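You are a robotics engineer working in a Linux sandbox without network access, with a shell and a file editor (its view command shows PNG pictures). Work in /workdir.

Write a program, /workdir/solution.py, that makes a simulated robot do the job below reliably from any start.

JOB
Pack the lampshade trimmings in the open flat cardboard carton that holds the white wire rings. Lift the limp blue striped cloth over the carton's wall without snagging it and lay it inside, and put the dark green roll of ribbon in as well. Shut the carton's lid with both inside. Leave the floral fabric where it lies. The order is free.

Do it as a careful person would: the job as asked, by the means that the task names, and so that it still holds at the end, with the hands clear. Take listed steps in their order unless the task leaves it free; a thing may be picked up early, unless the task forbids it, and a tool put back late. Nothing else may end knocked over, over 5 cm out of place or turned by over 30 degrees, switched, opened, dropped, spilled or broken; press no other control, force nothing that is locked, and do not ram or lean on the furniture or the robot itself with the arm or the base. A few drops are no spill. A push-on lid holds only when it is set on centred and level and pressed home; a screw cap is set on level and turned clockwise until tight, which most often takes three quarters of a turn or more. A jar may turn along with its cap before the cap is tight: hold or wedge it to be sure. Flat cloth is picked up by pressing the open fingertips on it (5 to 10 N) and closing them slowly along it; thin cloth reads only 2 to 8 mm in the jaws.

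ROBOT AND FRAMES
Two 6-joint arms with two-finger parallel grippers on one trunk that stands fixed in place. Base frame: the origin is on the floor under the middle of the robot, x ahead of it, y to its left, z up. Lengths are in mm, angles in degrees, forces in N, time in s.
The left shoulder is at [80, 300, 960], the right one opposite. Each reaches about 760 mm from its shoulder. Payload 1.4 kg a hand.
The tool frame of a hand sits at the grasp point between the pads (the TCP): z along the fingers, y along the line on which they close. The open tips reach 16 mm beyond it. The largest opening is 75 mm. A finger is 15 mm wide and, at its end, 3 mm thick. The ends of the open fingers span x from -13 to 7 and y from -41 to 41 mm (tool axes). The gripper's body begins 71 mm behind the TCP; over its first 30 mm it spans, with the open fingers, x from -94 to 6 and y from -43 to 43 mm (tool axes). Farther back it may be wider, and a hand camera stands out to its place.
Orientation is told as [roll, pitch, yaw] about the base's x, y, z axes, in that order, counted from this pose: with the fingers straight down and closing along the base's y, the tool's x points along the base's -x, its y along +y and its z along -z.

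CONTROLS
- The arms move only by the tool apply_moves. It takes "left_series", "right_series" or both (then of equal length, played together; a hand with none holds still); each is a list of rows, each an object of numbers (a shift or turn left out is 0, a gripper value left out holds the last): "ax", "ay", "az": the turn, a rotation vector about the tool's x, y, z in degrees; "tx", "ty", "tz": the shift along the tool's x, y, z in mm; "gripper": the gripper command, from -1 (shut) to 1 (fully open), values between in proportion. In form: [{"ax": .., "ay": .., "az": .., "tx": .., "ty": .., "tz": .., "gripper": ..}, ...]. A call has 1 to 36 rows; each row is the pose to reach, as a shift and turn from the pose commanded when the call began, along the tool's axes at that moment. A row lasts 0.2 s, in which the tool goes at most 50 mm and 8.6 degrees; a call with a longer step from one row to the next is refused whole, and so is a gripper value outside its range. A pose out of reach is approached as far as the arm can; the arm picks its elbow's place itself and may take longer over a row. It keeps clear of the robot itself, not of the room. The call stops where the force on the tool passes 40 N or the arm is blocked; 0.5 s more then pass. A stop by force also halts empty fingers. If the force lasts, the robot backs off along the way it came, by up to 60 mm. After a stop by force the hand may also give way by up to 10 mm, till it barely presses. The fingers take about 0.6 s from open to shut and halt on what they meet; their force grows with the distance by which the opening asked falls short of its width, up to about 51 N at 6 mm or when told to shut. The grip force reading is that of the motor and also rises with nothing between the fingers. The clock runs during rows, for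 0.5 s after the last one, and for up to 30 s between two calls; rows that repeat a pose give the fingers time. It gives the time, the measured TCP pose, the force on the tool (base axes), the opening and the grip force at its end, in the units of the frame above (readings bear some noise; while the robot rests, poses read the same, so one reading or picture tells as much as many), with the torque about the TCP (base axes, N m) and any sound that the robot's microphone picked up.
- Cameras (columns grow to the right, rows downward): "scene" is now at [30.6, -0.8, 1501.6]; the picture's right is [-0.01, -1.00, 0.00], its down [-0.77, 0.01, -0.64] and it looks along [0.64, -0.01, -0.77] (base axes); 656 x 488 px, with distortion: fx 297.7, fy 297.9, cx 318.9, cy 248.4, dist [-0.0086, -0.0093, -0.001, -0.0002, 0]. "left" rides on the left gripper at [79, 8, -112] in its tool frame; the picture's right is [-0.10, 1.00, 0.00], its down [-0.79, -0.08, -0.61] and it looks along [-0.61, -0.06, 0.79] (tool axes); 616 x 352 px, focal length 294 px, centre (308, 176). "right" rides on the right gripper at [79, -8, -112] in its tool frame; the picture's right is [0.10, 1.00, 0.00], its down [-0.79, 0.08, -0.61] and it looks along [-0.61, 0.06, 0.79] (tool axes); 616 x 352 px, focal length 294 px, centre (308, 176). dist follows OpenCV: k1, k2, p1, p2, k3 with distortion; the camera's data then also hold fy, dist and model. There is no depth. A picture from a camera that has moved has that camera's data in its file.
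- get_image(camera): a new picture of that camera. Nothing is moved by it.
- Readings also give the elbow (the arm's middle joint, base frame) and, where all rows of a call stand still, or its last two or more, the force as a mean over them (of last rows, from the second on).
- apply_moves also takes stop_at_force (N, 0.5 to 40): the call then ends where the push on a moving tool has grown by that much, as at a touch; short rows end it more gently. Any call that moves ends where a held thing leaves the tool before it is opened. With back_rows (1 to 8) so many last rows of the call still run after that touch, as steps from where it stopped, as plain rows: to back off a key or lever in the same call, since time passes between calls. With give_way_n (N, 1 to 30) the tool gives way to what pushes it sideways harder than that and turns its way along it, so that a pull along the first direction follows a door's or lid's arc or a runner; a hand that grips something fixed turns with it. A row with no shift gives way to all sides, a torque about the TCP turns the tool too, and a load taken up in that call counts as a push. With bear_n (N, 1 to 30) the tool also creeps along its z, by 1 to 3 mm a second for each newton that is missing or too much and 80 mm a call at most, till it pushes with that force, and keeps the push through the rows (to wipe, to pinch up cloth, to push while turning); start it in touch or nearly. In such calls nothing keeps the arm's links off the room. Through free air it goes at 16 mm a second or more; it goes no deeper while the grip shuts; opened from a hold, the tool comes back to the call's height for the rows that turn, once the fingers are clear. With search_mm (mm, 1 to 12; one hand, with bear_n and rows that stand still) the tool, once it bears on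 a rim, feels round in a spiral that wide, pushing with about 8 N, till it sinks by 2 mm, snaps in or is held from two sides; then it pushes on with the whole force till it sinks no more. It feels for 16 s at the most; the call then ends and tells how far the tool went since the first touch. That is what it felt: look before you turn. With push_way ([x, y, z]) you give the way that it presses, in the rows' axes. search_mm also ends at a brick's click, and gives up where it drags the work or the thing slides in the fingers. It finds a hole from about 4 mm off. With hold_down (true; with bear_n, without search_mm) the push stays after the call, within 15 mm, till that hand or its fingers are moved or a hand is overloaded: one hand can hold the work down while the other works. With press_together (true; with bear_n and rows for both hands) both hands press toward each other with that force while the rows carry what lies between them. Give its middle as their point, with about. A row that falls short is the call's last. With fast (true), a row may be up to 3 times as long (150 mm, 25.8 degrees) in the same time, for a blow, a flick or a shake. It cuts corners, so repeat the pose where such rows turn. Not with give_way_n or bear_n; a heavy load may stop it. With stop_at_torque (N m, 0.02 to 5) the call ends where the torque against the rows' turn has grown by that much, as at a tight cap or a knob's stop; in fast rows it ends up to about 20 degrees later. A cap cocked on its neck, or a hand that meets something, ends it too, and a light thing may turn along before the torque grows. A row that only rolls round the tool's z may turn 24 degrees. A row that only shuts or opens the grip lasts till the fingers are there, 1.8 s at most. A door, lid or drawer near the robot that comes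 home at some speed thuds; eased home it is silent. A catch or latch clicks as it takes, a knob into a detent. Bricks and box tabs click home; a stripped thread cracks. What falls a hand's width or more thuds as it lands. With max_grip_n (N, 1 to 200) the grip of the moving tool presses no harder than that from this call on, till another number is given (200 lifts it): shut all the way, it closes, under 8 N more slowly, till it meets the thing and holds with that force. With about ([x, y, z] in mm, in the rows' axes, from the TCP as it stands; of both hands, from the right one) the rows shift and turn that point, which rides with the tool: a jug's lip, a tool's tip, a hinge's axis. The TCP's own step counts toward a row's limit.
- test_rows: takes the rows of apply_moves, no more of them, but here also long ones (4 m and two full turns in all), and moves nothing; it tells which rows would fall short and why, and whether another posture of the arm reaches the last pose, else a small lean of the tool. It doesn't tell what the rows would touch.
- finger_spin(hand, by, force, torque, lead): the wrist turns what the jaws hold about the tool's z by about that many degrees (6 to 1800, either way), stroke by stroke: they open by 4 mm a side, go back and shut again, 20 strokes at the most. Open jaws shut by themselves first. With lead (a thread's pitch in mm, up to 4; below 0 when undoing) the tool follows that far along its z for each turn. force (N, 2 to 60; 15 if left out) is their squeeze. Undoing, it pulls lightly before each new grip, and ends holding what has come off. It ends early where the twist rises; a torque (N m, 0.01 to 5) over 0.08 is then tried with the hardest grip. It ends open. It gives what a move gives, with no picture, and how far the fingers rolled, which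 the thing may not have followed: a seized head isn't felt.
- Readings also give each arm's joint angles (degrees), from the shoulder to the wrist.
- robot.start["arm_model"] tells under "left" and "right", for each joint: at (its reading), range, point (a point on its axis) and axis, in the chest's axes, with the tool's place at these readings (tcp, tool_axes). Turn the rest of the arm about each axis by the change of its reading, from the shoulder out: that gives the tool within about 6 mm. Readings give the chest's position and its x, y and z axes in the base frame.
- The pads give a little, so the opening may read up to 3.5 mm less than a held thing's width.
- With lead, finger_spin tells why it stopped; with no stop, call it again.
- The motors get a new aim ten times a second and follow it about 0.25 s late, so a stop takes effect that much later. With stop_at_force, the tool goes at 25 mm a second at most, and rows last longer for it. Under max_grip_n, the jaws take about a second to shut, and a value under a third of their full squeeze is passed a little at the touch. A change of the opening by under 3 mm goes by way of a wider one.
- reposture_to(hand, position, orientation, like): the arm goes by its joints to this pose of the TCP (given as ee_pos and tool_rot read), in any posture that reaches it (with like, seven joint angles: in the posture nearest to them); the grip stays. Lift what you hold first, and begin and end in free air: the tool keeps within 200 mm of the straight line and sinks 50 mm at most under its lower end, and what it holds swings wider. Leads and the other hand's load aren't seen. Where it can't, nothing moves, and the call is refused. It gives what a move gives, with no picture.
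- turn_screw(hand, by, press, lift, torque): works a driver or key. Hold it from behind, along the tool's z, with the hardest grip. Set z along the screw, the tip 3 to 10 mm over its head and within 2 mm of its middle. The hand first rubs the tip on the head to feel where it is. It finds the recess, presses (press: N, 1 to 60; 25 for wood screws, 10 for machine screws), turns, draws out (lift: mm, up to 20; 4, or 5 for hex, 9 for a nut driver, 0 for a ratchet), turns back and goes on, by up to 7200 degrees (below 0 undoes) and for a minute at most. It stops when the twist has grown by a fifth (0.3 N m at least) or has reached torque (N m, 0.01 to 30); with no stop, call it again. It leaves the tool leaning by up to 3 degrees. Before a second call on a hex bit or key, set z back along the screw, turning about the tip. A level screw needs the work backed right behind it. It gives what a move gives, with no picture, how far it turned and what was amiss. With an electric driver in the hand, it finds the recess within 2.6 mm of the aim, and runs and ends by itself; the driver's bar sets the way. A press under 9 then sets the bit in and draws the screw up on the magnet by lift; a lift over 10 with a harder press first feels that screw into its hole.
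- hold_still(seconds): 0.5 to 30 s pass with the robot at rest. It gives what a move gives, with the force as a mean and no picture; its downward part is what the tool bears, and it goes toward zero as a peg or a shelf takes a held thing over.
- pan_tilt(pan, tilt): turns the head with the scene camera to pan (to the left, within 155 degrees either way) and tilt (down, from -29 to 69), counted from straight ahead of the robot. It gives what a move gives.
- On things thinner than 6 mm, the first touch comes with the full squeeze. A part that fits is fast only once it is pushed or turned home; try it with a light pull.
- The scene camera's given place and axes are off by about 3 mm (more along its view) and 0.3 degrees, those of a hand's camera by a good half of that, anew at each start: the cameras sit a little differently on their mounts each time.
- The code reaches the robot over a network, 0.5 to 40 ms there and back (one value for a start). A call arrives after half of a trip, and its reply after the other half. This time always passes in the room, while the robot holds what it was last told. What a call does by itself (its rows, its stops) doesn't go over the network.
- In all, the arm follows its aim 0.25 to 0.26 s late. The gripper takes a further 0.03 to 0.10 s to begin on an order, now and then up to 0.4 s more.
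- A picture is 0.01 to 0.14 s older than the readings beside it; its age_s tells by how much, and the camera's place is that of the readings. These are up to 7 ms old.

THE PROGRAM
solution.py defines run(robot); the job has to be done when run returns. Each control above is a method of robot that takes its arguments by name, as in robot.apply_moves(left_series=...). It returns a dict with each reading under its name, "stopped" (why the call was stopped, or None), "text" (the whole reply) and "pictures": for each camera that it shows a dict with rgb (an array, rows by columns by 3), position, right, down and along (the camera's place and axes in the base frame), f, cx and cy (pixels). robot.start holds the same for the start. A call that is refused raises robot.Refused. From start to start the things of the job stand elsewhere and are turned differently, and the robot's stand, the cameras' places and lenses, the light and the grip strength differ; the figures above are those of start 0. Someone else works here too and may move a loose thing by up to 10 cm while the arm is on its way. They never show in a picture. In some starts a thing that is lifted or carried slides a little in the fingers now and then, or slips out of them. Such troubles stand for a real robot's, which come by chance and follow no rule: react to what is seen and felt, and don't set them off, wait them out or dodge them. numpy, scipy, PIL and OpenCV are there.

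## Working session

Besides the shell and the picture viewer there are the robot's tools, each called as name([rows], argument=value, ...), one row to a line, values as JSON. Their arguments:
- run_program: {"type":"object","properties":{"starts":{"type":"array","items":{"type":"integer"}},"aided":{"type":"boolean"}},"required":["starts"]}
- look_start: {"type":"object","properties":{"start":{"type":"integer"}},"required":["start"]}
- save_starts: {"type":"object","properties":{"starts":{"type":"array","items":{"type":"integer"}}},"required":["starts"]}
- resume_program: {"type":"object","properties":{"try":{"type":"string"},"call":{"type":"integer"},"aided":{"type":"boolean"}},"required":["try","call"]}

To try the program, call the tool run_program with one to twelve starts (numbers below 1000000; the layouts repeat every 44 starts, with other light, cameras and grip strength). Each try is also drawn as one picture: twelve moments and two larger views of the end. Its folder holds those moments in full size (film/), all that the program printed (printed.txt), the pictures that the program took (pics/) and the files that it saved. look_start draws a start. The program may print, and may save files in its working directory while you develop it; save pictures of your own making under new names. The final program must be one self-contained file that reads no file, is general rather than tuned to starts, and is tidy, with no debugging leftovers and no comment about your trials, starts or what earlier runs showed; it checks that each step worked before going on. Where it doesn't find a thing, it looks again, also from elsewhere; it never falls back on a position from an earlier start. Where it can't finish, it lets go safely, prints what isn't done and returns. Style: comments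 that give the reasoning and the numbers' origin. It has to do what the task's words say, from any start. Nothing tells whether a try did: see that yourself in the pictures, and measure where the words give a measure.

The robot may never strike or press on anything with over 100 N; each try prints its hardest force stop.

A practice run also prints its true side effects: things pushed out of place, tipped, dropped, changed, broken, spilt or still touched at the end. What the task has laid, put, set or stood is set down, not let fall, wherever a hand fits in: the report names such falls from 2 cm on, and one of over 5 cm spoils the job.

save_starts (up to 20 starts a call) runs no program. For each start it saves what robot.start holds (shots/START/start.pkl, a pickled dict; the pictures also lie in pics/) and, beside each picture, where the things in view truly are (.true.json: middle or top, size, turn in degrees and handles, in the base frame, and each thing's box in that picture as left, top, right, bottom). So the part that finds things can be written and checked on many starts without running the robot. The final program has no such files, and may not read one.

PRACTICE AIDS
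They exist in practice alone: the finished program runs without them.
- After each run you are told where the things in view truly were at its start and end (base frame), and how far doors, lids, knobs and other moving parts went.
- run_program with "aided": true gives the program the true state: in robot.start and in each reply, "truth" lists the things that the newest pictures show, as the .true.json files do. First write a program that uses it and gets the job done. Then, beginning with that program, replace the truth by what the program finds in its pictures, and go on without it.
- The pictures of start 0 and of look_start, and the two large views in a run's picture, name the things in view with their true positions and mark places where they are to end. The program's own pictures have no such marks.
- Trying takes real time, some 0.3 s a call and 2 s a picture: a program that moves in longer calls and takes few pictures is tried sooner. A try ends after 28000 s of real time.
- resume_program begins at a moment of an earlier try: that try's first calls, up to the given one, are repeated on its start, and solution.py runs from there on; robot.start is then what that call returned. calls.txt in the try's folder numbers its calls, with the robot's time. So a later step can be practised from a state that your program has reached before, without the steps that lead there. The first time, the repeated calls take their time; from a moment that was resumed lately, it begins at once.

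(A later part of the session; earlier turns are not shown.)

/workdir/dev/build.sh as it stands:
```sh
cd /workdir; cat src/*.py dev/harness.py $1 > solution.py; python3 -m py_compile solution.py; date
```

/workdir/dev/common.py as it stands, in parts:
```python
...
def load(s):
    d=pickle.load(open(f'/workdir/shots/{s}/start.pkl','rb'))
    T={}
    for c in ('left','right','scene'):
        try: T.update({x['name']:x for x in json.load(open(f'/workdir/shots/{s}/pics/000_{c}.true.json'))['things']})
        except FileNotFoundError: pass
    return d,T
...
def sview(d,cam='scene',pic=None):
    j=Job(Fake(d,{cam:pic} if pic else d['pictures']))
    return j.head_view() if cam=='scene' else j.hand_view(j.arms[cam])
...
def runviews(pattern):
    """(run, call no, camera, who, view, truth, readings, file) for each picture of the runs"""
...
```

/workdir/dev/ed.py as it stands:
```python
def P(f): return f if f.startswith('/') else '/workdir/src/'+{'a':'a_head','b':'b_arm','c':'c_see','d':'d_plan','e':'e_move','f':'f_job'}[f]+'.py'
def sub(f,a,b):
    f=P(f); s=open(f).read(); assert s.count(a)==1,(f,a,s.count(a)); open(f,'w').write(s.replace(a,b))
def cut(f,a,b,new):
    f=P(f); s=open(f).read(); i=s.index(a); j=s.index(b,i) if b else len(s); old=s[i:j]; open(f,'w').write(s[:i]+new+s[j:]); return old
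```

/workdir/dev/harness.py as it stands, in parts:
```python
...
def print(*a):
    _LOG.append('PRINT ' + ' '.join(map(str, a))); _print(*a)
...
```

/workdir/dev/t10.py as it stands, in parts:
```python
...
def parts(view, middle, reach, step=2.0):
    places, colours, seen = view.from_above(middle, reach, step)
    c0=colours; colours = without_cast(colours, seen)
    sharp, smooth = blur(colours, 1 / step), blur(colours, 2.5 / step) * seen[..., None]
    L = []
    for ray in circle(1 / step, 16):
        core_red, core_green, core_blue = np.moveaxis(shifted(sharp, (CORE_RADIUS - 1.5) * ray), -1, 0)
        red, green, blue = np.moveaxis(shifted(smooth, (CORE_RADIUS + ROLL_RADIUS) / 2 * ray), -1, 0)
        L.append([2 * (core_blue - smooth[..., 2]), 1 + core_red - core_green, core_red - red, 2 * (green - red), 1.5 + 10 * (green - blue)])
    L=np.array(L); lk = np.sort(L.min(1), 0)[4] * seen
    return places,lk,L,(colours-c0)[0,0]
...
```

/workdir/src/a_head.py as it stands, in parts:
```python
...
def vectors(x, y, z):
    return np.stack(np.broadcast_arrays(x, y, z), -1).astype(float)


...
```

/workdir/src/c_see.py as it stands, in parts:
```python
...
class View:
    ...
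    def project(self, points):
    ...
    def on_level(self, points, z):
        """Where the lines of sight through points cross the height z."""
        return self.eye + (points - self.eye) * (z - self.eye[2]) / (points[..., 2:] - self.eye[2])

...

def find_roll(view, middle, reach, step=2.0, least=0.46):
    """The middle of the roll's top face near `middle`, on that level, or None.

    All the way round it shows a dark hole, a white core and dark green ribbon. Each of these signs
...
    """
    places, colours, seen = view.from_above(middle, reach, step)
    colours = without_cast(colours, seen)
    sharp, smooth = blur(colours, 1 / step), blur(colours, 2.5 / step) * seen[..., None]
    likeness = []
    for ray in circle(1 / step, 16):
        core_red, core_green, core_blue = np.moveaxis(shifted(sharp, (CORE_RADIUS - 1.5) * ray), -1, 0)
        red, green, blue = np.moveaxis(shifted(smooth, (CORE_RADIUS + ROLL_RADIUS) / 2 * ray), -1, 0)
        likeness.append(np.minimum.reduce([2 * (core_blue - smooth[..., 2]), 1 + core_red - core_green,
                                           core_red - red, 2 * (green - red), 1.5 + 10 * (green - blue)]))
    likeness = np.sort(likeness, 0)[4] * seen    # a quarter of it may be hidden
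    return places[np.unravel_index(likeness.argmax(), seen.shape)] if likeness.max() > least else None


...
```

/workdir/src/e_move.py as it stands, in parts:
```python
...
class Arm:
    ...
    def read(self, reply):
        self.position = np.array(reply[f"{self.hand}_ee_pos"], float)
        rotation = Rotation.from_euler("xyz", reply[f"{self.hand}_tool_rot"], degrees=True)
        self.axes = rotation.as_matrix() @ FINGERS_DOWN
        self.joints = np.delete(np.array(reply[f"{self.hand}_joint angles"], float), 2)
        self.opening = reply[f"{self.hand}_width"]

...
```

```bash
cd /workdir/dev; python3 - <<'E'
exec(open('/workdir/dev/t10.py').read().split('if __name__')[0])
for r,n,cam,who,v,T,rd,f in runviews('016*'):
    if n!=49: continue
    view=v(); places,lk,L,cast=parts(view,vectors(450,0,801),450)
    t=np.array(T['ribbon roll']['centre'],float); near=np.linalg.norm((places-t)[...,:2],axis=-1)<45
    s=np.sort(L[:,[0,2,3]].min(1),0)[4]
    i=np.unravel_index(np.where(near,s,-9).argmax(),lk.shape)
    print(places[i],t); print(L[:,:,i[0],i[1]].T.round(2))
    im=cv2.getRectSubPix(view.rgb.astype(np.uint8),(50,50),tuple(view.project(t))); 
    cv2.imwrite('z.jpg',cv2.resize(np.clip(im[:,:,::-1]*2.5,0,255).astype(np.uint8),(500,500),interpolation=cv2.INTER_NEAREST))
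E
```

```text
[ 534. -172.  801.] [ 538. -172.  781.]
[[ 1.13  1.57  1.54  1.61  1.54  1.26  1.62  1.23  0.77  0.63  0.4   0.71
   1.35  1.21  1.28  1.2 ]
 [ 0.84  0.92  0.95  0.96  0.96  0.93  0.92  0.84  0.72  0.61  0.53  0.67
   0.82  0.83  0.83  0.81]
 [ 1.13  1.41  1.48  1.33  1.29  1.08  1.53  1.22  0.87  0.67  0.43  0.8
   1.28  1.14  1.1   1.04]
 [ 1.91  1.86  2.01  1.89  1.72  1.58  1.76  1.53  1.34  1.26  1.39  1.49
   1.46  1.56  1.7   1.85]
 [ 0.92  0.82  0.98  1.03  1.07  1.12  0.54 -0.28 -0.99 -1.11 -0.63 -0.54
  -0.56  0.24  1.09  1.18]]
```

View /workdir/dev/z.jpg

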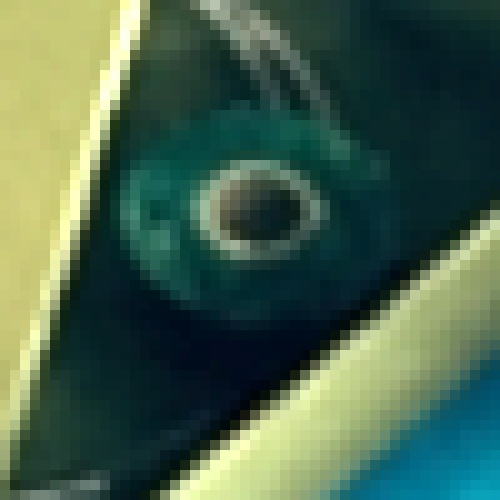

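```bash
cd /workdir/dev; cat > t11.py <<'E'
exec(open('/workdir/dev/t10.py').read().split('if __name__')[0])
def views():
    if 's' in sys.argv[3:]:
      for s in range(48):
        d,T=load(s)
        yield f's{s}s',sview(d,'scene'),T
    done=set()
    for r,n,cam,who,vf,T,rd,f in runviews(sys.argv[1]):
        key=(r,cam,tuple((np.array(T['ribbon roll']['centre'])//50).tolist()))
        if who in('views_of','locate','hand_views') and key not in done: done.add(key); yield f'{r}:{n}{cam[0]}',vf(),T
out=[]
for name,v,T in views():
    if 'ribbon roll' not in T: continue
    places,lk,L,cast=parts(v,vectors(450,0,801),450)
    c=v.on_level(np.array(T['ribbon roll']['centre'],float)+[0,0,14],801)
    s=np.sort(L[:,:4].min(1),0)[4]*(lk!=0)
    k=s>0.15
    out.append((name,np.linalg.norm(places[k]-c,axis=-1),L[:,:,k]))
pickle.dump(out,open(sys.argv[2],'wb'))
E
export OMP_NUM_THREADS=1; (python3 t11.py '009*' a.pk s & python3 t11.py '01*' b.pk; wait); python3 - <<'E'
import pickle,numpy as np
D=pickle.load(open('a.pk','rb'))+pickle.load(open('b.pk','rb'))
def ev(name,f):
    R=[]
    for n,d,L in D:
        s=f(L) if len(d) else np.zeros(0)
        R.append((n,s[d<60].max(initial=0),s[d>=60].max(initial=0)))
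    print(name,'\n false',[(x[0],round(float(x[2]),2)) for x in sorted(R,key=lambda x:-x[2])[:5]])
    print(' true',[(x[0],round(float(x[1]),2)) for x in sorted(R,key=lambda x:x[1]) if x[1]>0][:8],sum(x[1]<=0 for x in R))
base=lambda L: np.sort(L[:,:4].min(1),0)[4]
ev('now',lambda L: np.sort(L.min(1),0)[4])
ev('none',base)
for k in (6,8,10): ev(f'rank {k}',lambda L: np.minimum(base(L),np.sort(L[:,4],0)[k]))
for a in (0.5,1,1.5): ev(f'+{a}',lambda L: np.sort(np.minimum(L[:,:4].min(1),L[:,4]+a),0)[4])
E
```

```text
now 
 false [('013/84:39s', 0.38), ('010/64:52s', 0.36), ('015/61:8s', 0.35), ('s17s', 0.33), ('013/84:8s', 0.32)]
 true [('016/55:51r', 0.3), ('016/55:55l', 0.49), ('s12s', 0.55), ('010/83:37s', 0.64), ('011/79:41s', 0.69), ('s25s', 0.74), ('014/54:45s', 0.77), ('015/67:40s', 0.78)] 3
none 
 false [('015/67:40s', 0.45), ('015/67:8s', 0.45), ('s7s', 0.41), ('s15s', 0.41), ('015/59:43s', 0.4)]
 true [('s12s', 0.55), ('010/83:37s', 0.64), ('s25s', 0.74), ('014/54:45s', 0.77), ('010/48:8s', 0.78), ('011/48:8s', 0.78), ('013/62:33s', 0.8), ('011/64:36s', 0.81)] 2
rank 6 
 false [('013/84:39s', 0.38), ('010/64:52s', 0.36), ('015/61:8s', 0.35), ('s17s', 0.33), ('013/84:8s', 0.32)]
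 true [('s12s', 0.55), ('016/55:49s', 0.6), ('010/83:37s', 0.64), ('016/55:51r', 0.66), ('s25s', 0.74), ('014/54:45s', 0.77), ('010/48:8s', 0.78), ('011/48:8s', 0.78)] 2
rank 8 
 false [('s7s', 0.41), ('s15s', 0.39), ('013/84:39s', 0.38), ('s25s', 0.36), ('010/64:52s', 0.36)]
 true [('s12s', 0.55), ('010/83:37s', 0.64), ('s25s', 0.74), ('014/54:45s', 0.77), ('010/48:8s', 0.78), ('011/48:8s', 0.78), ('013/62:33s', 0.8), ('011/64:36s', 0.81)] 2
rank 10 
 false [('s7s', 0.41), ('s15s', 0.41), ('014/46:8s', 0.38), ('013/84:39s', 0.38), ('s25s', 0.36)]
 true [('s12s', 0.55), ('010/83:37s', 0.64), ('s25s', 0.74), ('014/54:45s', 0.77), ('010/48:8s', 0.78), ('011/48:8s', 0.78), ('013/62:33s', 0.8), ('011/64:36s', 0.81)] 2
+0.5 
 false [('s7s', 0.41), ('013/84:39s', 0.38), ('010/64:52s', 0.36), ('015/61:8s', 0.35), ('s17s', 0.33)]
 true [('016/55:49s', 0.28), ('s12s', 0.55), ('010/83:37s', 0.64), ('s25s', 0.74), ('016/55:51r', 0.76), ('014/54:45s', 0.77), ('010/48:8s', 0.78), ('011/48:8s', 0.78)] 2
+1 
 false [('s7s', 0.41), ('015/59:43s', 0.4), ('014/46:8s', 0.38), ('013/84:39s', 0.38), ('s25s', 0.36)]
 true [('s12s', 0.55), ('010/83:37s', 0.64), ('016/55:49s', 0.65), ('s25s', 0.74), ('014/54:45s', 0.77), ('016/55:51r', 0.77), ('010/48:8s', 0.78), ('011/48:8s', 0.78)] 2
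+1.5 
 false [('s7s', 0.41), ('s15s', 0.41), ('015/59:43s', 0.4), ('014/46:8s', 0.38), ('013/84:39s', 0.38)]
 true [('s12s', 0.55), ('010/83:37s', 0.64), ('s25s', 0.74), ('014/54:45s', 0.77), ('010/48:8s', 0.78), ('011/48:8s', 0.78), ('013/62:33s', 0.8), ('011/64:36s', 0.81)] 2
```

```bash
cd /workdir/dev && python3 - <<'E'
from ed import *
sub('c','least=0.46):','least=0.5):')
sub('c','1.5 + 10 * (green - blue)','3 + 10 * (green - blue)')
sub('c','''is scaled so that the roll reaches 0.55 or more in any light, while the tablecloth's flowers and
    leaves and the iron's dial stay under 0.4 in one of them.''','''is scaled so that the roll reaches 0.6 or more, even in the bluish shade of the carton, while the
    tablecloth's flowers and leaves and the iron's dial stay at 0.4 or less in one of them.''')
E
cd .. && sh dev/build.sh
```

```text
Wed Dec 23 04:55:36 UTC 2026
```

run_program(starts=[69,70,72,73,74,77,78,81,82,85,86,87], aided=true)

```text
start 69: the program ran to its end; ended at 186 s after 107 calls; force stops 0; side effects: none; picture: runs/017_start69/film.png
truly, at the start (base frame, mm): ribbon roll middle [325.0, 120.0, 786.0], turned 64.0 degrees; ring carton middle [562.0, -108.0, 798.0], turned -58.0 degrees; striped rag middle [483.0, 204.0, 788.0], its own corners [[428.0, 187.0, 773.0], [434.0, 160.0, 798.0], [543.0, 116.0, 782.0], [440.0, 216.0, 782.0]], 27% lying open; ring carton lid middle [708.0, -16.0, 972.0], turned to 105.1 degrees (shut 0.0, open 120.0); wool pressing mat middle [346.0, 347.0, 766.0], turned -45.0 degrees; floral fabric piece middle [250.0, 387.0, 773.0], its own corners [[28.0, 411.0, 772.0], [278.0, 186.0, 772.0], [451.0, 357.0, 780.0], [203.0, 581.0, 772.0]], 100% lying open; iron rest middle [566.0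, 368.0, 779.0], turned 135.0 degrees; wire ring middle [570.0, -114.0, 768.0], turned 164.0 degrees; wire ring middle [557.0, -104.0, 765.0], turned 122.0 degrees; iron dial middle [769.0, 192.0, 807.0], turned to 0.0 degrees (shut 0.0, open 240.0); craft iron middle [758.0, 204.0, 817.0], turned 132.0 degrees; small spray bottle trigger middle [672.0, 614.0, 940.0], turned to -0.0 degrees (shut 0.0, open 20.0); small spray bottle middle [700.0, 601.0, 872.0], turned -25.0 degrees
truly, at the end (base frame, mm): ring carton middle [555.0, -94.0, 798.0], turned -58.0 degrees; striped rag middle [588.0, -77.0, 781.0], its own corners [[645.0, -71.0, 764.0], [613.0, -18.0, 764.0], [538.0, -93.0, 765.0], [627.0, -23.0, 773.0]], 23% lying open; ring carton lid middle [550.0, -97.0, 838.0], turned to -0.0 degrees (shut 0.0, open 120.0); floral fabric piece middle [250.0, 387.0, 773.0], its own corners [[28.0, 411.0, 772.0], [278.0, 186.0, 772.0], [451.0, 357.0, 780.0], [203.0, 581.0, 772.0]], 100% lying open; wool pressing mat middle [346.0, 347.0, 766.0], turned -45.0 degrees; iron rest middle [566.0, 368.0, 779.0], turned 135.0 degrees; stiffener bottle middle [-1.0, 694.0, 844.0], turned -70.0 degrees; wire ring middle [550.0, -90.0, 765.0], turned 122.0 degrees; wire ring middle [558.0, -95.0, 768.0], turned 163.0 degrees
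truly, parts that move: ring carton lid turns from 0 (shut) to 120 (open) degrees: 105.1 at the start, -0 to 105.6 on the way, -0 at the end; iron dial turns from 0 (shut) to 240 (open) degrees: 0 at the start, 0 to 0 on the way, 0 at the end; small spray bottle trigger turns from 0 (shut) to 20 (open) degrees: -0 at the start, -0 to -0 on the way, -0 at the end
Trying again: a finger has come down on the roll
The roll and the cloth are in the carton, and its lid is shut.

start 70: the program ran to its end; ended at 141 s after 78 calls; force stops 0; side effects: none; picture: runs/017_start70/film.png
truly, at the start (base frame, mm): ribbon roll middle [343.0, 36.0, 786.0], turned -61.0 degrees; ring carton middle [595.0, -25.0, 798.0], turned 130.0 degrees; striped rag middle [413.0, 204.0, 788.0], its own corners [[357.0, 187.0, 773.0], [364.0, 160.0, 798.0], [472.0, 116.0, 782.0], [369.0, 216.0, 782.0]], 27% lying open; ring carton lid middle [462.0, -135.0, 972.0], turned to 105.1 degrees (shut 0.0, open 120.0); iron rest middle [495.0, 368.0, 779.0], turned 135.0 degrees; wool pressing mat middle [276.0, 347.0, 766.0], turned -45.0 degrees; floral fabric piece middle [180.0, 387.0, 773.0], its own corners [[-43.0, 411.0, 772.0], [207.0, 186.0, 772.0], [381.0, 357.0, 780.0], [133.0, 581.0, 772.0]], 100% lying open; iron dial middle [700.0, 191.0, 807.0], turned to 0.0 degrees (shut 0.0, open 240.0); craft iron middle [689.0, 203.0, 817.0], turned 132.0 degrees; small spray bottle middle [629.0, 601.0, 872.0], turned -25.0 degrees; wire ring middle [587.0, -20.0, 768.0], turned -9.0 degrees; wire ring middle [600.0, -28.0, 765.0], turned -51.0 degrees
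truly, at the end (base frame, mm): ring carton middle [594.0, -25.0, 798.0], turned 130.0 degrees; striped rag middle [619.0, -9.0, 785.0], its own corners [[663.0, 32.0, 764.0], [555.0, 3.0, 792.0], [557.0, -90.0, 765.0], [588.0, 27.0, 778.0]], 27% lying open; ring carton lid middle [598.0, -21.0, 838.0], turned to -0.0 degrees (shut 0.0, open 120.0); floral fabric piece middle [180.0, 387.0, 773.0], its own corners [[-43.0, 411.0, 772.0], [208.0, 186.0, 772.0], [381.0, 357.0, 780.0], [133.0, 581.0, 772.0]], 100% lying open; wool pressing mat middle [276.0, 347.0, 766.0], turned -45.0 degrees; iron rest middle [495.0, 368.0, 779.0], turned 135.0 degrees; small spray bottle trigger middle [602.0, 614.0, 940.0], turned to -0.0 degrees (shut 0.0, open 20.0); small spray bottle middle [629.0, 601.0, 872.0], turned -25.0 degrees; stiffener bottle middle [-72.0, 694.0, 844.0], turned -70.0 degrees
truly, parts that move: ring carton lid turns from 0 (shut) to 120 (open) degrees: 105.1 at the start, -0 to 105.1 on the way, -0 at the end; iron dial turns from 0 (shut) to 240 (open) degrees: 0 at the start, 0 to 0 on the way, 0 at the end; small spray bottle trigger turns from 0 (shut) to 20 (open) degrees: -0 at the start, -0 to -0 on the way, -0 at the end
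The roll and the cloth are in the carton, and its lid is shut.

start 72: the program ran to its end; ended at 213 s after 117 calls; force stops 0; side effects: none; picture: runs/017_start72/film.png
truly, at the start (base frame, mm): ribbon roll middle [423.0, 62.0, 786.0], turned -144.0 degrees; ring carton middle [675.0, -87.0, 798.0], turned 58.0 degrees; striped rag middle [554.0, 204.0, 788.0], its own corners [[498.0, 187.0, 773.0], [505.0, 160.0, 798.0], [614.0, 116.0, 782.0], [511.0, 216.0, 782.0]], 27% lying open; ring carton lid middle [530.0, 6.0, 972.0], turned to 105.1 degrees (shut 0.0, open 120.0); wool pressing mat middle [417.0, 347.0, 766.0], turned -45.0 degrees; floral fabric piece middle [321.0, 387.0, 773.0], its own corners [[98.0, 411.0, 772.0], [349.0, 186.0, 772.0], [522.0, 357.0, 780.0], [274.0, 581.0, 772.0]], 100% lying open; iron rest middle [636.0, 368.0, 779.0], turned 135.0 degrees; wire ring middle [674.0, -93.0, 765.0], turned -123.0 degrees; wire ring middle [677.0, -78.0, 768.0], turned -81.0 degrees
truly, at the end (base frame, mm): ring carton middle [675.0, -86.0, 798.0], turned 57.0 degrees; striped rag middle [713.0, -102.0, 782.0], its own corners [[688.0, -106.0, 764.0], [730.0, -167.0, 784.0], [744.0, -130.0, 764.0], [687.0, -74.0, 765.0]], 22% lying open; ring carton lid middle [679.0, -89.0, 838.0], turned to -0.0 degrees (shut 0.0, open 120.0); floral fabric piece middle [321.0, 387.0, 773.0], its own corners [[98.0, 411.0, 772.0], [349.0, 186.0, 772.0], [522.0, 357.0, 780.0], [274.0, 581.0, 772.0]], 100% lying open; wool pressing mat middle [417.0, 347.0, 766.0], turned -45.0 degrees; iron rest middle [636.0, 368.0, 779.0], turned 135.0 degrees
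truly, parts that move: ring carton lid turns from 0 (shut) to 120 (open) degrees: 105.1 at the start, -0 to 105.1 on the way, -0 at the end; iron dial turns from 0 (shut) to 240 (open) degrees: 0 at the start, 0 to 0 on the way, 0 at the end; small spray bottle trigger turns from 0 (shut) to 20 (open) degrees: -0 at the start, -0 to -0 on the way, -0 at the end
The roll and the cloth are in the carton, and its lid is shut.

start 73: the program ran to its end; ended at 166 s after 89 calls; force stops 0; side effects: none; picture: runs/017_start73/film.png
truly, at the start (base frame, mm): ribbon roll middle [317.0, 69.0, 786.0], turned 159.0 degrees; ring carton middle [590.0, -71.0, 798.0], turned -39.0 degrees; striped rag middle [483.0, 204.0, 788.0], its own corners [[428.0, 187.0, 773.0], [434.0, 160.0, 798.0], [543.0, 116.0, 782.0], [440.0, 216.0, 782.0]], 27% lying open; ring carton lid middle [700.0, 62.0, 972.0], turned to 105.1 degrees (shut 0.0, open 120.0); wool pressing mat middle [346.0, 347.0, 766.0], turned -45.0 degrees; floral fabric piece middle [250.0, 387.0, 773.0], its own corners [[28.0, 411.0, 772.0], [278.0, 186.0, 772.0], [451.0, 357.0, 780.0], [203.0, 581.0, 772.0]], 100% lying open; iron rest middle [566.0, 368.0, 779.0], turned 135.0 degrees; wire ring middle [584.0, -69.0, 765.0], turned 141.0 degrees; wire ring middle [599.0, -74.0, 768.0], turned -177.0 degrees; iron dial middle [769.0, 192.0, 807.0], turned to 0.0 degrees (shut 0.0, open 240.0); craft iron middle [758.0, 204.0, 817.0], turned 132.0 degrees; small spray bottle trigger middle [672.0, 614.0, 940.0], turned to -0.0 degrees (shut 0.0, open 20.0); small spray bottle middle [700.0, 601.0, 872.0], turned -25.0 degrees
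truly, at the end (base frame, mm): ribbon roll middle [542.0, -104.0, 781.0], turned 159.0 degrees; ring carton middle [592.0, -73.0, 798.0], turned -39.0 degrees; striped rag middle [629.0, -53.0, 783.0], its own corners [[664.0, -37.0, 765.0], [609.0, 11.0, 764.0], [594.0, -75.0, 764.0], [619.0, 9.0, 782.0]], 22% lying open; ring carton lid middle [589.0, -77.0, 838.0], turned to -0.0 degrees (shut 0.0, open 120.0); floral fabric piece middle [250.0, 387.0, 773.0], its own corners [[28.0, 411.0, 772.0], [278.0, 186.0, 772.0], [452.0, 357.0, 780.0], [203.0, 581.0, 772.0]], 100% lying open; wool pressing mat middle [346.0, 347.0, 766.0], turned -45.0 degrees; iron rest middle [566.0, 368.0, 779.0], turned 135.0 degrees; small spray bottle trigger middle [672.0, 614.0, 940.0], turned to -0.0 degrees (shut 0.0, open 20.0)
truly, parts that move: ring carton lid turns from 0 (shut) to 120 (open) degrees: 105.1 at the start, -0 to 105.2 on the way, -0 at the end; iron dial turns from 0 (shut) to 240 (open) degrees: 0 at the start, 0 to 0 on the way, 0 at the end; small spray bottle trigger turns from 0 (shut) to 20 (open) degrees: -0 at the start, -0 to -0 on the way, -0 at the end
Trying again: the ribbon roll is no longer where it was
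The roll and the cloth are in the carton, and its lid is shut.

start 74: the program ran to its end; ended at 162 s after 94 calls; force stops 0; side effects: none; picture: runs/017_start74/film.png
truly, at the start (base frame, mm): ribbon roll middle [301.0, 54.0, 786.0], turned 77.0 degrees; ring carton middle [594.0, -37.0, 798.0], turned -44.0 degrees; striped rag middle [413.0, 204.0, 788.0], its own corners [[357.0, 187.0, 773.0], [364.0, 160.0, 798.0], [472.0, 116.0, 782.0], [369.0, 216.0, 782.0]], 27% lying open; ring carton lid middle [714.0, 88.0, 972.0], turned to 105.1 degrees (shut 0.0, open 120.0); iron rest middle [495.0, 368.0, 779.0], turned 135.0 degrees; wool pressing mat middle [276.0, 347.0, 766.0], turned -45.0 degrees; floral fabric piece middle [180.0, 387.0, 773.0], its own corners [[-43.0, 411.0, 772.0], [207.0, 186.0, 772.0], [381.0, 357.0, 780.0], [133.0, 581.0, 772.0]], 100% lying open; iron dial middle [700.0, 191.0, 807.0], turned to 0.0 degrees (shut 0.0, open 240.0); craft iron middle [689.0, 203.0, 817.0], turned 132.0 degrees; small spray bottle middle [629.0, 601.0, 872.0], turned -25.0 degrees; wire ring middle [588.0, -34.0, 765.0], turned 136.0 degrees; wire ring middle [603.0, -41.0, 768.0], turned 178.0 degrees
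truly, at the end (base frame, mm): ribbon roll middle [516.0, -49.0, 781.0], turned 65.0 degrees; ring carton middle [584.0, -26.0, 798.0], turned -44.0 degrees; striped rag middle [622.0, -33.0, 780.0], its own corners [[679.0, 18.0, 769.0], [613.0, 33.0, 775.0], [550.0, -13.0, 764.0], [640.0, 16.0, 784.0]], 26% lying open; ring carton lid middle [580.0, -29.0, 838.0], turned to -0.0 degrees (shut 0.0, open 120.0); floral fabric piece middle [180.0, 387.0, 773.0], its own corners [[-43.0, 411.0, 772.0], [208.0, 186.0, 772.0], [381.0, 357.0, 780.0], [133.0, 581.0, 772.0]], 100% lying open; wool pressing mat middle [276.0, 347.0, 766.0], turned -45.0 degrees; iron rest middle [495.0, 368.0, 779.0], turned 135.0 degrees; small spray bottle trigger middle [602.0, 614.0, 940.0], turned to -0.0 degrees (shut 0.0, open 20.0); small spray bottle middle [629.0, 601.0, 872.0], turned -25.0 degrees
truly, parts that move: ring carton lid turns from 0 (shut) to 120 (open) degrees: 105.1 at the start, -0 to 106 on the way, -0 at the end; iron dial turns from 0 (shut) to 240 (open) degrees: 0 at the start, 0 to 0 on the way, 0 at the end; small spray bottle trigger turns from 0 (shut) to 20 (open) degrees: -0 at the start, -0 to -0 on the way, -0 at the end
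The roll and the cloth are in the carton, and its lid is shut.

start 77: the program ran to its end; ended at 199 s after 97 calls; force stops 0; side effects: none; picture: runs/017_start77/film.png
truly, at the start (base frame, mm): ribbon roll middle [266.0, 98.0, 786.0], turned -52.0 degrees; ring carton middle [549.0, -56.0, 798.0], turned 47.0 degrees; striped rag middle [413.0, 204.0, 788.0], its own corners [[357.0, 187.0, 773.0], [364.0, 160.0, 798.0], [472.0, 116.0, 782.0], [369.0, 216.0, 782.0]], 27% lying open; ring carton lid middle [424.0, 63.0, 972.0], turned to 105.1 degrees (shut 0.0, open 120.0); iron rest middle [495.0, 368.0, 779.0], turned 135.0 degrees; wool pressing mat middle [276.0, 347.0, 766.0], turned -45.0 degrees; floral fabric piece middle [180.0, 387.0, 773.0], its own corners [[-43.0, 411.0, 772.0], [207.0, 186.0, 772.0], [381.0, 357.0, 780.0], [133.0, 581.0, 772.0]], 100% lying open; iron dial middle [699.0, 192.0, 807.0], turned to 0.0 degrees (shut 0.0, open 240.0); craft iron middle [688.0, 204.0, 817.0], turned 132.0 degrees; wire ring middle [547.0, -62.0, 765.0], turned -134.0 degrees; wire ring middle [553.0, -47.0, 768.0], turned -92.0 degrees; small spray bottle middle [629.0, 601.0, 872.0], turned -25.0 degrees
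truly, at the end (base frame, mm): ring carton middle [552.0, -55.0, 798.0], turned 47.0 degrees; striped rag middle [546.0, -43.0, 782.0], its own corners [[592.0, -38.0, 764.0], [521.0, 3.0, 765.0], [504.0, -92.0, 764.0], [538.0, 5.0, 767.0]], 19% lying open; ring carton lid middle [556.0, -59.0, 838.0], turned to -0.0 degrees (shut 0.0, open 120.0); floral fabric piece middle [180.0, 387.0, 773.0], its own corners [[-43.0, 411.0, 772.0], [208.0, 186.0, 772.0], [381.0, 357.0, 780.0], [133.0, 581.0, 772.0]], 100% lying open; wool pressing mat middle [276.0, 347.0, 766.0], turned -45.0 degrees; iron rest middle [495.0, 368.0, 779.0], turned 135.0 degrees; small spray bottle trigger middle [602.0, 614.0, 940.0], turned to -0.0 degrees (shut 0.0, open 20.0); small spray bottle middle [629.0, 601.0, 872.0], turned -25.0 degrees
truly, parts that move: ring carton lid turns from 0 (shut) to 120 (open) degrees: 105.1 at the start, -0 to 105.2 on the way, -0 at the end; iron dial turns from 0 (shut) to 240 (open) degrees: 0 at the start, 0 to 0 on the way, 0 at the end; small spray bottle trigger turns from 0 (shut) to 20 (open) degrees: -0 at the start, -0 to -0 on the way, -0 at the end
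The roll and the cloth are in the carton, and its lid is shut.

start 78: the program ran to its end; ended at 137 s after 78 calls; force stops 0; side effects: none; picture: runs/017_start78/film.png
truly, at the start (base frame, mm): ribbon roll middle [281.0, 161.0, 786.0], turned 37.0 degrees; ring carton middle [573.0, 64.0, 798.0], turned -36.0 degrees; striped rag middle [413.0, 275.0, 788.0], its own corners [[357.0, 257.0, 773.0], [364.0, 231.0, 798.0], [472.0, 187.0, 782.0], [369.0, 287.0, 782.0]], 27% lying open; ring carton lid middle [676.0, 203.0, 972.0], turned to 105.1 degrees (shut 0.0, open 120.0); iron rest middle [495.0, 439.0, 779.0], turned 135.0 degrees; wool pressing mat middle [276.0, 417.0, 766.0], turned -45.0 degrees; floral fabric piece middle [180.0, 458.0, 773.0], its own corners [[-43.0, 482.0, 772.0], [207.0, 257.0, 772.0], [381.0, 427.0, 780.0], [133.0, 652.0, 772.0]], 100% lying open; wire ring middle [567.0, 65.0, 765.0], turned 143.0 degrees; craft iron middle [688.0, 275.0, 817.0], turned 132.0 degrees; wire ring middle [582.0, 61.0, 768.0], turned -175.0 degrees; small spray bottle middle [629.0, 672.0, 872.0], turned -25.0 degrees
truly, at the end (base frame, mm): ribbon roll middle [516.0, 81.0, 780.0], turned 45.0 degrees; ring carton middle [581.0, 59.0, 798.0], turned -36.0 degrees; striped rag middle [591.0, 82.0, 783.0], its own corners [[611.0, 114.0, 767.0], [536.0, 121.0, 766.0], [618.0, -4.0, 767.0], [567.0, 134.0, 778.0]], 23% lying open; ring carton lid middle [578.0, 55.0, 838.0], turned to -0.0 degrees (shut 0.0, open 120.0); wool pressing mat middle [276.0, 417.0, 766.0], turned -45.0 degrees; floral fabric piece middle [180.0, 458.0, 773.0], its own corners [[-43.0, 482.0, 772.0], [207.0, 257.0, 772.0], [381.0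, 427.0, 780.0], [132.0, 652.0, 772.0]], 100% lying open; iron rest middle [495.0, 439.0, 779.0], turned 135.0 degrees; small spray bottle trigger middle [602.0, 685.0, 940.0], turned to -0.0 degrees (shut 0.0, open 20.0)
truly, parts that move: ring carton lid turns from 0 (shut) to 120 (open) degrees: 105.1 at the start, -0 to 105.1 on the way, -0 at the end; small spray bottle trigger turns from 0 (shut) to 20 (open) degrees: -0 at the start, -0 to -0 on the way, -0 at the end; iron dial turns from 0 (shut) to 240 (open) degrees: 0 at the start, 0 to 0 on the way, 0 at the end
The roll and the cloth are in the carton, and its lid is shut.

start 81: the program ran to its end; ended at 168 s after 90 calls; force stops 0; side effects: none; picture: runs/017_start81/film.png
truly, at the start (base frame, mm): ribbon roll middle [370.0, 45.0, 786.0], turned -163.0 degrees; ring carton middle [573.0, -114.0, 798.0], turned -50.0 degrees; striped rag middle [483.0, 204.0, 788.0], its own corners [[428.0, 187.0, 773.0], [434.0, 160.0, 798.0], [543.0, 116.0, 782.0], [440.0, 216.0, 782.0]], 27% lying open; ring carton lid middle [706.0, -3.0, 972.0], turned to 105.1 degrees (shut 0.0, open 120.0); wool pressing mat middle [346.0, 347.0, 766.0], turned -45.0 degrees; floral fabric piece middle [250.0, 387.0, 773.0], its own corners [[28.0, 411.0, 772.0], [278.0, 186.0, 772.0], [451.0, 357.0, 780.0], [203.0, 581.0, 772.0]], 100% lying open; iron rest middle [566.0, 368.0, 779.0], turned 135.0 degrees; wire ring middle [568.0, -111.0, 765.0], turned 130.0 degrees; wire ring middle [582.0, -118.0, 768.0], turned 172.0 degrees; iron dial middle [771.0, 191.0, 807.0], turned to 0.0 degrees (shut 0.0, open 240.0); craft iron middle [760.0, 203.0, 817.0], turned 132.0 degrees;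 small spray bottle trigger middle [672.0, 614.0, 940.0], turned to -0.0 degrees (shut 0.0, open 20.0); small spray bottle middle [700.0, 601.0, 872.0], turned -25.0 degrees
truly, at the end (base frame, mm): ring carton middle [572.0, -112.0, 798.0], turned -50.0 degrees; striped rag middle [598.0, -118.0, 782.0], its own corners [[680.0, -83.0, 778.0], [585.0, -63.0, 764.0], [509.0, -164.0, 780.0], [609.0, -64.0, 768.0]], 25% lying open; ring carton lid middle [568.0, -116.0, 838.0], turned to -0.0 degrees (shut 0.0, open 120.0); floral fabric piece middle [250.0, 387.0, 773.0], its own corners [[28.0, 411.0, 772.0], [278.0, 186.0, 772.0], [451.0, 357.0, 780.0], [203.0, 581.0, 772.0]], 100% lying open; wool pressing mat middle [346.0, 347.0, 766.0], turned -45.0 degrees; iron rest middle [566.0, 368.0, 779.0], turned 135.0 degrees; wire ring middle [567.0, -109.0, 765.0], turned 130.0 degrees; wire ring middle [580.0, -117.0, 769.0], turned 171.0 degrees
truly, parts that move: ring carton lid turns from 0 (shut) to 120 (open) degrees: 105.1 at the start, -0 to 105.2 on the way, -0 at the end; iron dial turns from 0 (shut) to 240 (open) degrees: 0 at the start, 0 to 0 on the way, 0 at the end; small spray bottle trigger turns from 0 (shut) to 20 (open) degrees: -0 at the start, -0 to -0 on the way, -0 at the end
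The roll and the cloth are in the carton, and its lid is shut.

start 82: the program ran to its end; ended at 140 s after 78 calls; force stops 0; side effects: none; picture: runs/017_start82/film.png
truly, at the start (base frame, mm): ribbon roll middle [262.0, 64.0, 786.0], turned 72.0 degrees; ring carton middle [516.0, -49.0, 798.0], turned -45.0 degrees; striped rag middle [413.0, 204.0, 788.0], its own corners [[357.0, 187.0, 773.0], [364.0, 160.0, 798.0], [472.0, 116.0, 782.0], [369.0, 216.0, 782.0]], 27% lying open; ring carton lid middle [638.0, 73.0, 972.0], turned to 105.0 degrees (shut 0.0, open 120.0); iron rest middle [495.0, 368.0, 779.0], turned 135.0 degrees; wool pressing mat middle [276.0, 347.0, 766.0], turned -45.0 degrees; floral fabric piece middle [180.0, 387.0, 773.0], its own corners [[-43.0, 411.0, 772.0], [207.0, 186.0, 772.0], [381.0, 357.0, 780.0], [133.0, 581.0, 772.0]], 100% lying open; iron dial middle [699.0, 192.0, 807.0], turned to 0.0 degrees (shut 0.0, open 240.0); craft iron middle [688.0, 204.0, 817.0], turned 132.0 degrees; wire ring middle [511.0, -47.0, 765.0], turned 135.0 degrees; wire ring middle [522.0, -52.0, 768.0], turned 175.0 degrees; small spray bottle middle [629.0, 601.0, 872.0], turned -25.0 degrees
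truly, at the end (base frame, mm): ribbon roll middle [447.0, -76.0, 782.0], turned 35.0 degrees; ring carton middle [516.0, -49.0, 798.0], turned -45.0 degrees; striped rag middle [529.0, -26.0, 781.0], its own corners [[467.0, -48.0, 764.0], [505.0, -95.0, 770.0], [602.0, -30.0, 767.0], [495.0, -72.0, 787.0]], 25% lying open; ring carton lid middle [513.0, -53.0, 838.0], turned to -0.0 degrees (shut 0.0, open 120.0); floral fabric piece middle [180.0, 387.0, 773.0], its own corners [[-43.0, 411.0, 772.0], [208.0, 186.0, 772.0], [381.0, 357.0, 780.0], [133.0, 581.0, 772.0]], 100% lying open; wool pressing mat middle [276.0, 347.0, 766.0], turned -45.0 degrees; iron rest middle [495.0, 368.0, 779.0], turned 135.0 degrees; small spray bottle trigger middle [602.0, 614.0, 940.0], turned to -0.0 degrees (shut 0.0, open 20.0); wire ring middle [511.0, -47.0, 765.0], turned 135.0 degrees; wire ring middle [522.0, -52.0, 768.0], turned 175.0 degrees; small spray bottle middle [629.0, 601.0, 872.0], turned -25.0 degrees
truly, parts that move: ring carton lid turns from 0 (shut) to 120 (open) degrees: 105 at the start, -0 to 105.1 on the way, -0 at the end; iron dial turns from 0 (shut) to 240 (open) degrees: 0 at the start, 0 to 0 on the way, 0 at the end; small spray bottle trigger turns from 0 (shut) to 20 (open) degrees: -0 at the start, -0 to -0 on the way, -0 at the end
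The roll and the cloth are in the carton, and its lid is shut.

start 85: the program ran to its end; ended at 166 s after 90 calls; force stops 0; side effects: none; picture: runs/017_start85/film.png
truly, at the start (base frame, mm): ribbon roll middle [398.0, 9.0, 786.0], turned -41.0 degrees; ring carton middle [606.0, -80.0, 798.0], turned -41.0 degrees; striped rag middle [483.0, 204.0, 788.0], its own corners [[428.0, 187.0, 773.0], [434.0, 160.0, 798.0], [543.0, 116.0, 782.0], [440.0, 216.0, 782.0]], 27% lying open; ring carton lid middle [719.0, 50.0, 972.0], turned to 105.1 degrees (shut 0.0, open 120.0); wool pressing mat middle [346.0, 347.0, 766.0], turned -45.0 degrees; floral fabric piece middle [250.0, 387.0, 773.0], its own corners [[28.0, 411.0, 772.0], [278.0, 186.0, 772.0], [451.0, 357.0, 780.0], [203.0, 581.0, 772.0]], 100% lying open; iron rest middle [566.0, 368.0, 779.0], turned 135.0 degrees; wire ring middle [600.0, -78.0, 765.0], turned 139.0 degrees; wire ring middle [615.0, -83.0, 768.0], turned -179.0 degrees; iron dial middle [771.0, 191.0, 807.0], turned to 0.0 degrees (shut 0.0, open 240.0); craft iron middle [760.0, 204.0, 817.0], turned 132.0 degrees; small spray bottle trigger middle [672.0, 614.0, 940.0], turned to -0.0 degrees (shut 0.0, open 20.0); small spray bottle middle [700.0, 601.0, 872.0], turned -25.0 degrees
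truly, at the end (base frame, mm): ribbon roll middle [532.0, -109.0, 781.0], turned -57.0 degrees; ring carton middle [599.0, -71.0, 798.0], turned -42.0 degrees; striped rag middle [640.0, -78.0, 781.0], its own corners [[656.0, -22.0, 764.0], [590.0, -27.0, 784.0], [578.0, -175.0, 782.0], [651.0, -25.0, 792.0]], 29% lying open; ring carton lid middle [596.0, -74.0, 838.0], turned to -0.0 degrees (shut 0.0, open 120.0); floral fabric piece middle [250.0, 387.0, 773.0], its own corners [[28.0, 411.0, 772.0], [278.0, 186.0, 772.0], [451.0, 357.0, 780.0], [203.0, 581.0, 772.0]], 100% lying open; wool pressing mat middle [346.0, 347.0, 766.0], turned -45.0 degrees; iron rest middle [566.0, 368.0, 779.0], turned 135.0 degrees; small spray bottle trigger middle [672.0, 614.0, 940.0], turned to -0.0 degrees (shut 0.0, open 20.0)
truly, parts that move: ring carton lid turns from 0 (shut) to 120 (open) degrees: 105.1 at the start, -0 to 105.4 on the way, -0 at the end; iron dial turns from 0 (shut) to 240 (open) degrees: 0 at the start, 0 to 0 on the way, 0 at the end; small spray bottle trigger turns from 0 (shut) to 20 (open) degrees: -0 at the start, -0 to -0 on the way, -0 at the end
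The roll and the cloth are in the carton, and its lid is shut.

start 86: the program ran to its end; ended at 146 s after 85 calls; force stops 0; side effects: none; picture: runs/017_start86/film.png
truly, at the start (base frame, mm): ribbon roll middle [293.0, 91.0, 786.0], turned -145.0 degrees; ring carton middle [552.0, -85.0, 798.0], turned -45.0 degrees; striped rag middle [448.0, 169.0, 788.0], its own corners [[392.0, 151.0, 773.0], [399.0, 125.0, 798.0], [507.0, 81.0, 782.0], [405.0, 181.0, 782.0]], 27% lying open; ring carton lid middle [674.0, 37.0, 972.0], turned to 105.0 degrees (shut 0.0, open 120.0); wool pressing mat middle [311.0, 311.0, 766.0], turned -45.0 degrees; iron rest middle [530.0, 332.0, 779.0], turned 135.0 degrees; floral fabric piece middle [215.0, 352.0, 773.0], its own corners [[-8.0, 376.0, 772.0], [243.0, 150.0, 772.0], [416.0, 321.0, 780.0], [168.0, 546.0, 772.0]], 100% lying open; wire ring middle [546.0, -82.0, 765.0], turned 135.0 degrees; wire ring middle [557.0, -87.0, 768.0], turned 175.0 degrees; iron dial middle [734.0, 156.0, 807.0], turned to 0.0 degrees (shut 0.0, open 240.0); small spray bottle middle [665.0, 566.0, 872.0], turned -25.0 degrees; craft iron middle [723.0, 169.0, 817.0], turned 132.0 degrees
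truly, at the end (base frame, mm): ribbon roll middle [490.0, -119.0, 782.0], turned -167.0 degrees; ring carton middle [552.0, -85.0, 798.0], turned -45.0 degrees; striped rag middle [574.0, -71.0, 785.0], its own corners [[597.0, -23.0, 765.0], [535.0, -31.0, 764.0], [548.0, -180.0, 764.0], [525.0, -54.0, 764.0]], 24% lying open; ring carton lid middle [548.0, -89.0, 838.0], turned to -0.0 degrees (shut 0.0, open 120.0); floral fabric piece middle [215.0, 352.0, 773.0], its own corners [[-8.0, 376.0, 772.0], [243.0, 150.0, 772.0], [416.0, 321.0, 780.0], [168.0, 546.0, 772.0]], 100% lying open; wool pressing mat middle [311.0, 311.0, 766.0], turned -45.0 degrees; iron rest middle [530.0, 332.0, 779.0], turned 135.0 degrees; stiffener bottle middle [-37.0, 659.0, 844.0], turned -70.0 degrees; small spray bottle trigger middle [637.0, 579.0, 940.0], turned to -0.0 degrees (shut 0.0, open 20.0); wire ring middle [546.0, -82.0, 765.0], turned 135.0 degrees; wire ring middle [557.0, -87.0, 768.0], turned 175.0 degrees; small spray bottle middle [665.0, 566.0, 872.0], turned -25.0 degrees
truly, parts that move: ring carton lid turns from 0 (shut) to 120 (open) degrees: 105 at the start, -0 to 105.1 on the way, -0 at the end; iron dial turns from 0 (shut) to 240 (open) degrees: 0 at the start, 0 to 0 on the way, 0 at the end; small spray bottle trigger turns from 0 (shut) to 20 (open) degrees: -0 at the start, -0 to -0 on the way, -0 at the end
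The roll and the cloth are in the carton, and its lid is shut.

start 87: the program ran to its end; ended at 144 s after 80 calls; force stops 0; side effects: none; picture: runs/017_start87/film.png
truly, at the start (base frame, mm): ribbon roll middle [320.0, 132.0, 786.0], turned -86.0 degrees; ring carton middle [629.0, -52.0, 798.0], turned 137.0 degrees; striped rag middle [483.0, 204.0, 788.0], its own corners [[428.0, 187.0, 773.0], [434.0, 160.0, 798.0], [543.0, 116.0, 782.0], [440.0, 216.0, 782.0]], 27% lying open; ring carton lid middle [511.0, -178.0, 972.0], turned to 105.1 degrees (shut 0.0, open 120.0); wool pressing mat middle [346.0, 347.0, 766.0], turned -45.0 degrees; floral fabric piece middle [250.0, 387.0, 773.0], its own corners [[28.0, 411.0, 772.0], [278.0, 186.0, 772.0], [451.0, 357.0, 780.0], [203.0, 581.0, 772.0]], 100% lying open; iron rest middle [566.0, 368.0, 779.0], turned 135.0 degrees; wire ring middle [620.0, -48.0, 768.0], turned -1.0 degrees; wire ring middle [634.0, -54.0, 765.0], turned -43.0 degrees; iron dial middle [769.0, 192.0, 807.0], turned to 0.0 degrees (shut 0.0, open 240.0); craft iron middle [758.0, 204.0, 817.0], turned 132.0 degrees; small spray bottle trigger middle [672.0, 614.0, 940.0], turned to -0.0 degrees (shut 0.0, open 20.0); small spray bottle middle [700.0, 601.0, 872.0], turned -25.0 degrees
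truly, at the end (base frame, mm): ribbon roll middle [577.0, -26.0, 777.0], turned -95.0 degrees; ring carton middle [628.0, -51.0, 798.0], turned 137.0 degrees; striped rag middle [666.0, -32.0, 782.0], its own corners [[728.0, 22.0, 772.0], [637.0, 21.0, 764.0], [620.0, -75.0, 764.0], [680.0, 22.0, 787.0]], 27% lying open; ring carton lid middle [632.0, -47.0, 838.0], turned to -0.0 degrees (shut 0.0, open 120.0); floral fabric piece middle [250.0, 387.0, 773.0], its own corners [[28.0, 411.0, 772.0], [278.0, 186.0, 772.0], [451.0, 357.0, 780.0], [203.0, 581.0, 772.0]], 100% lying open; wool pressing mat middle [346.0, 347.0, 766.0], turned -45.0 degrees; iron rest middle [566.0, 368.0, 779.0], turned 135.0 degrees
truly, parts that move: ring carton lid turns from 0 (shut) to 120 (open) degrees: 105.1 at the start, -0 to 105.2 on the way, -0 at the end; iron dial turns from 0 (shut) to 240 (open) degrees: 0 at the start, 0 to 0 on the way, 0 at the end; small spray bottle trigger turns from 0 (shut) to 20 (open) degrees: -0 at the start, -0 to -0 on the way, -0 at the end
The roll and the cloth are in the carton, and its lid is shut.
```

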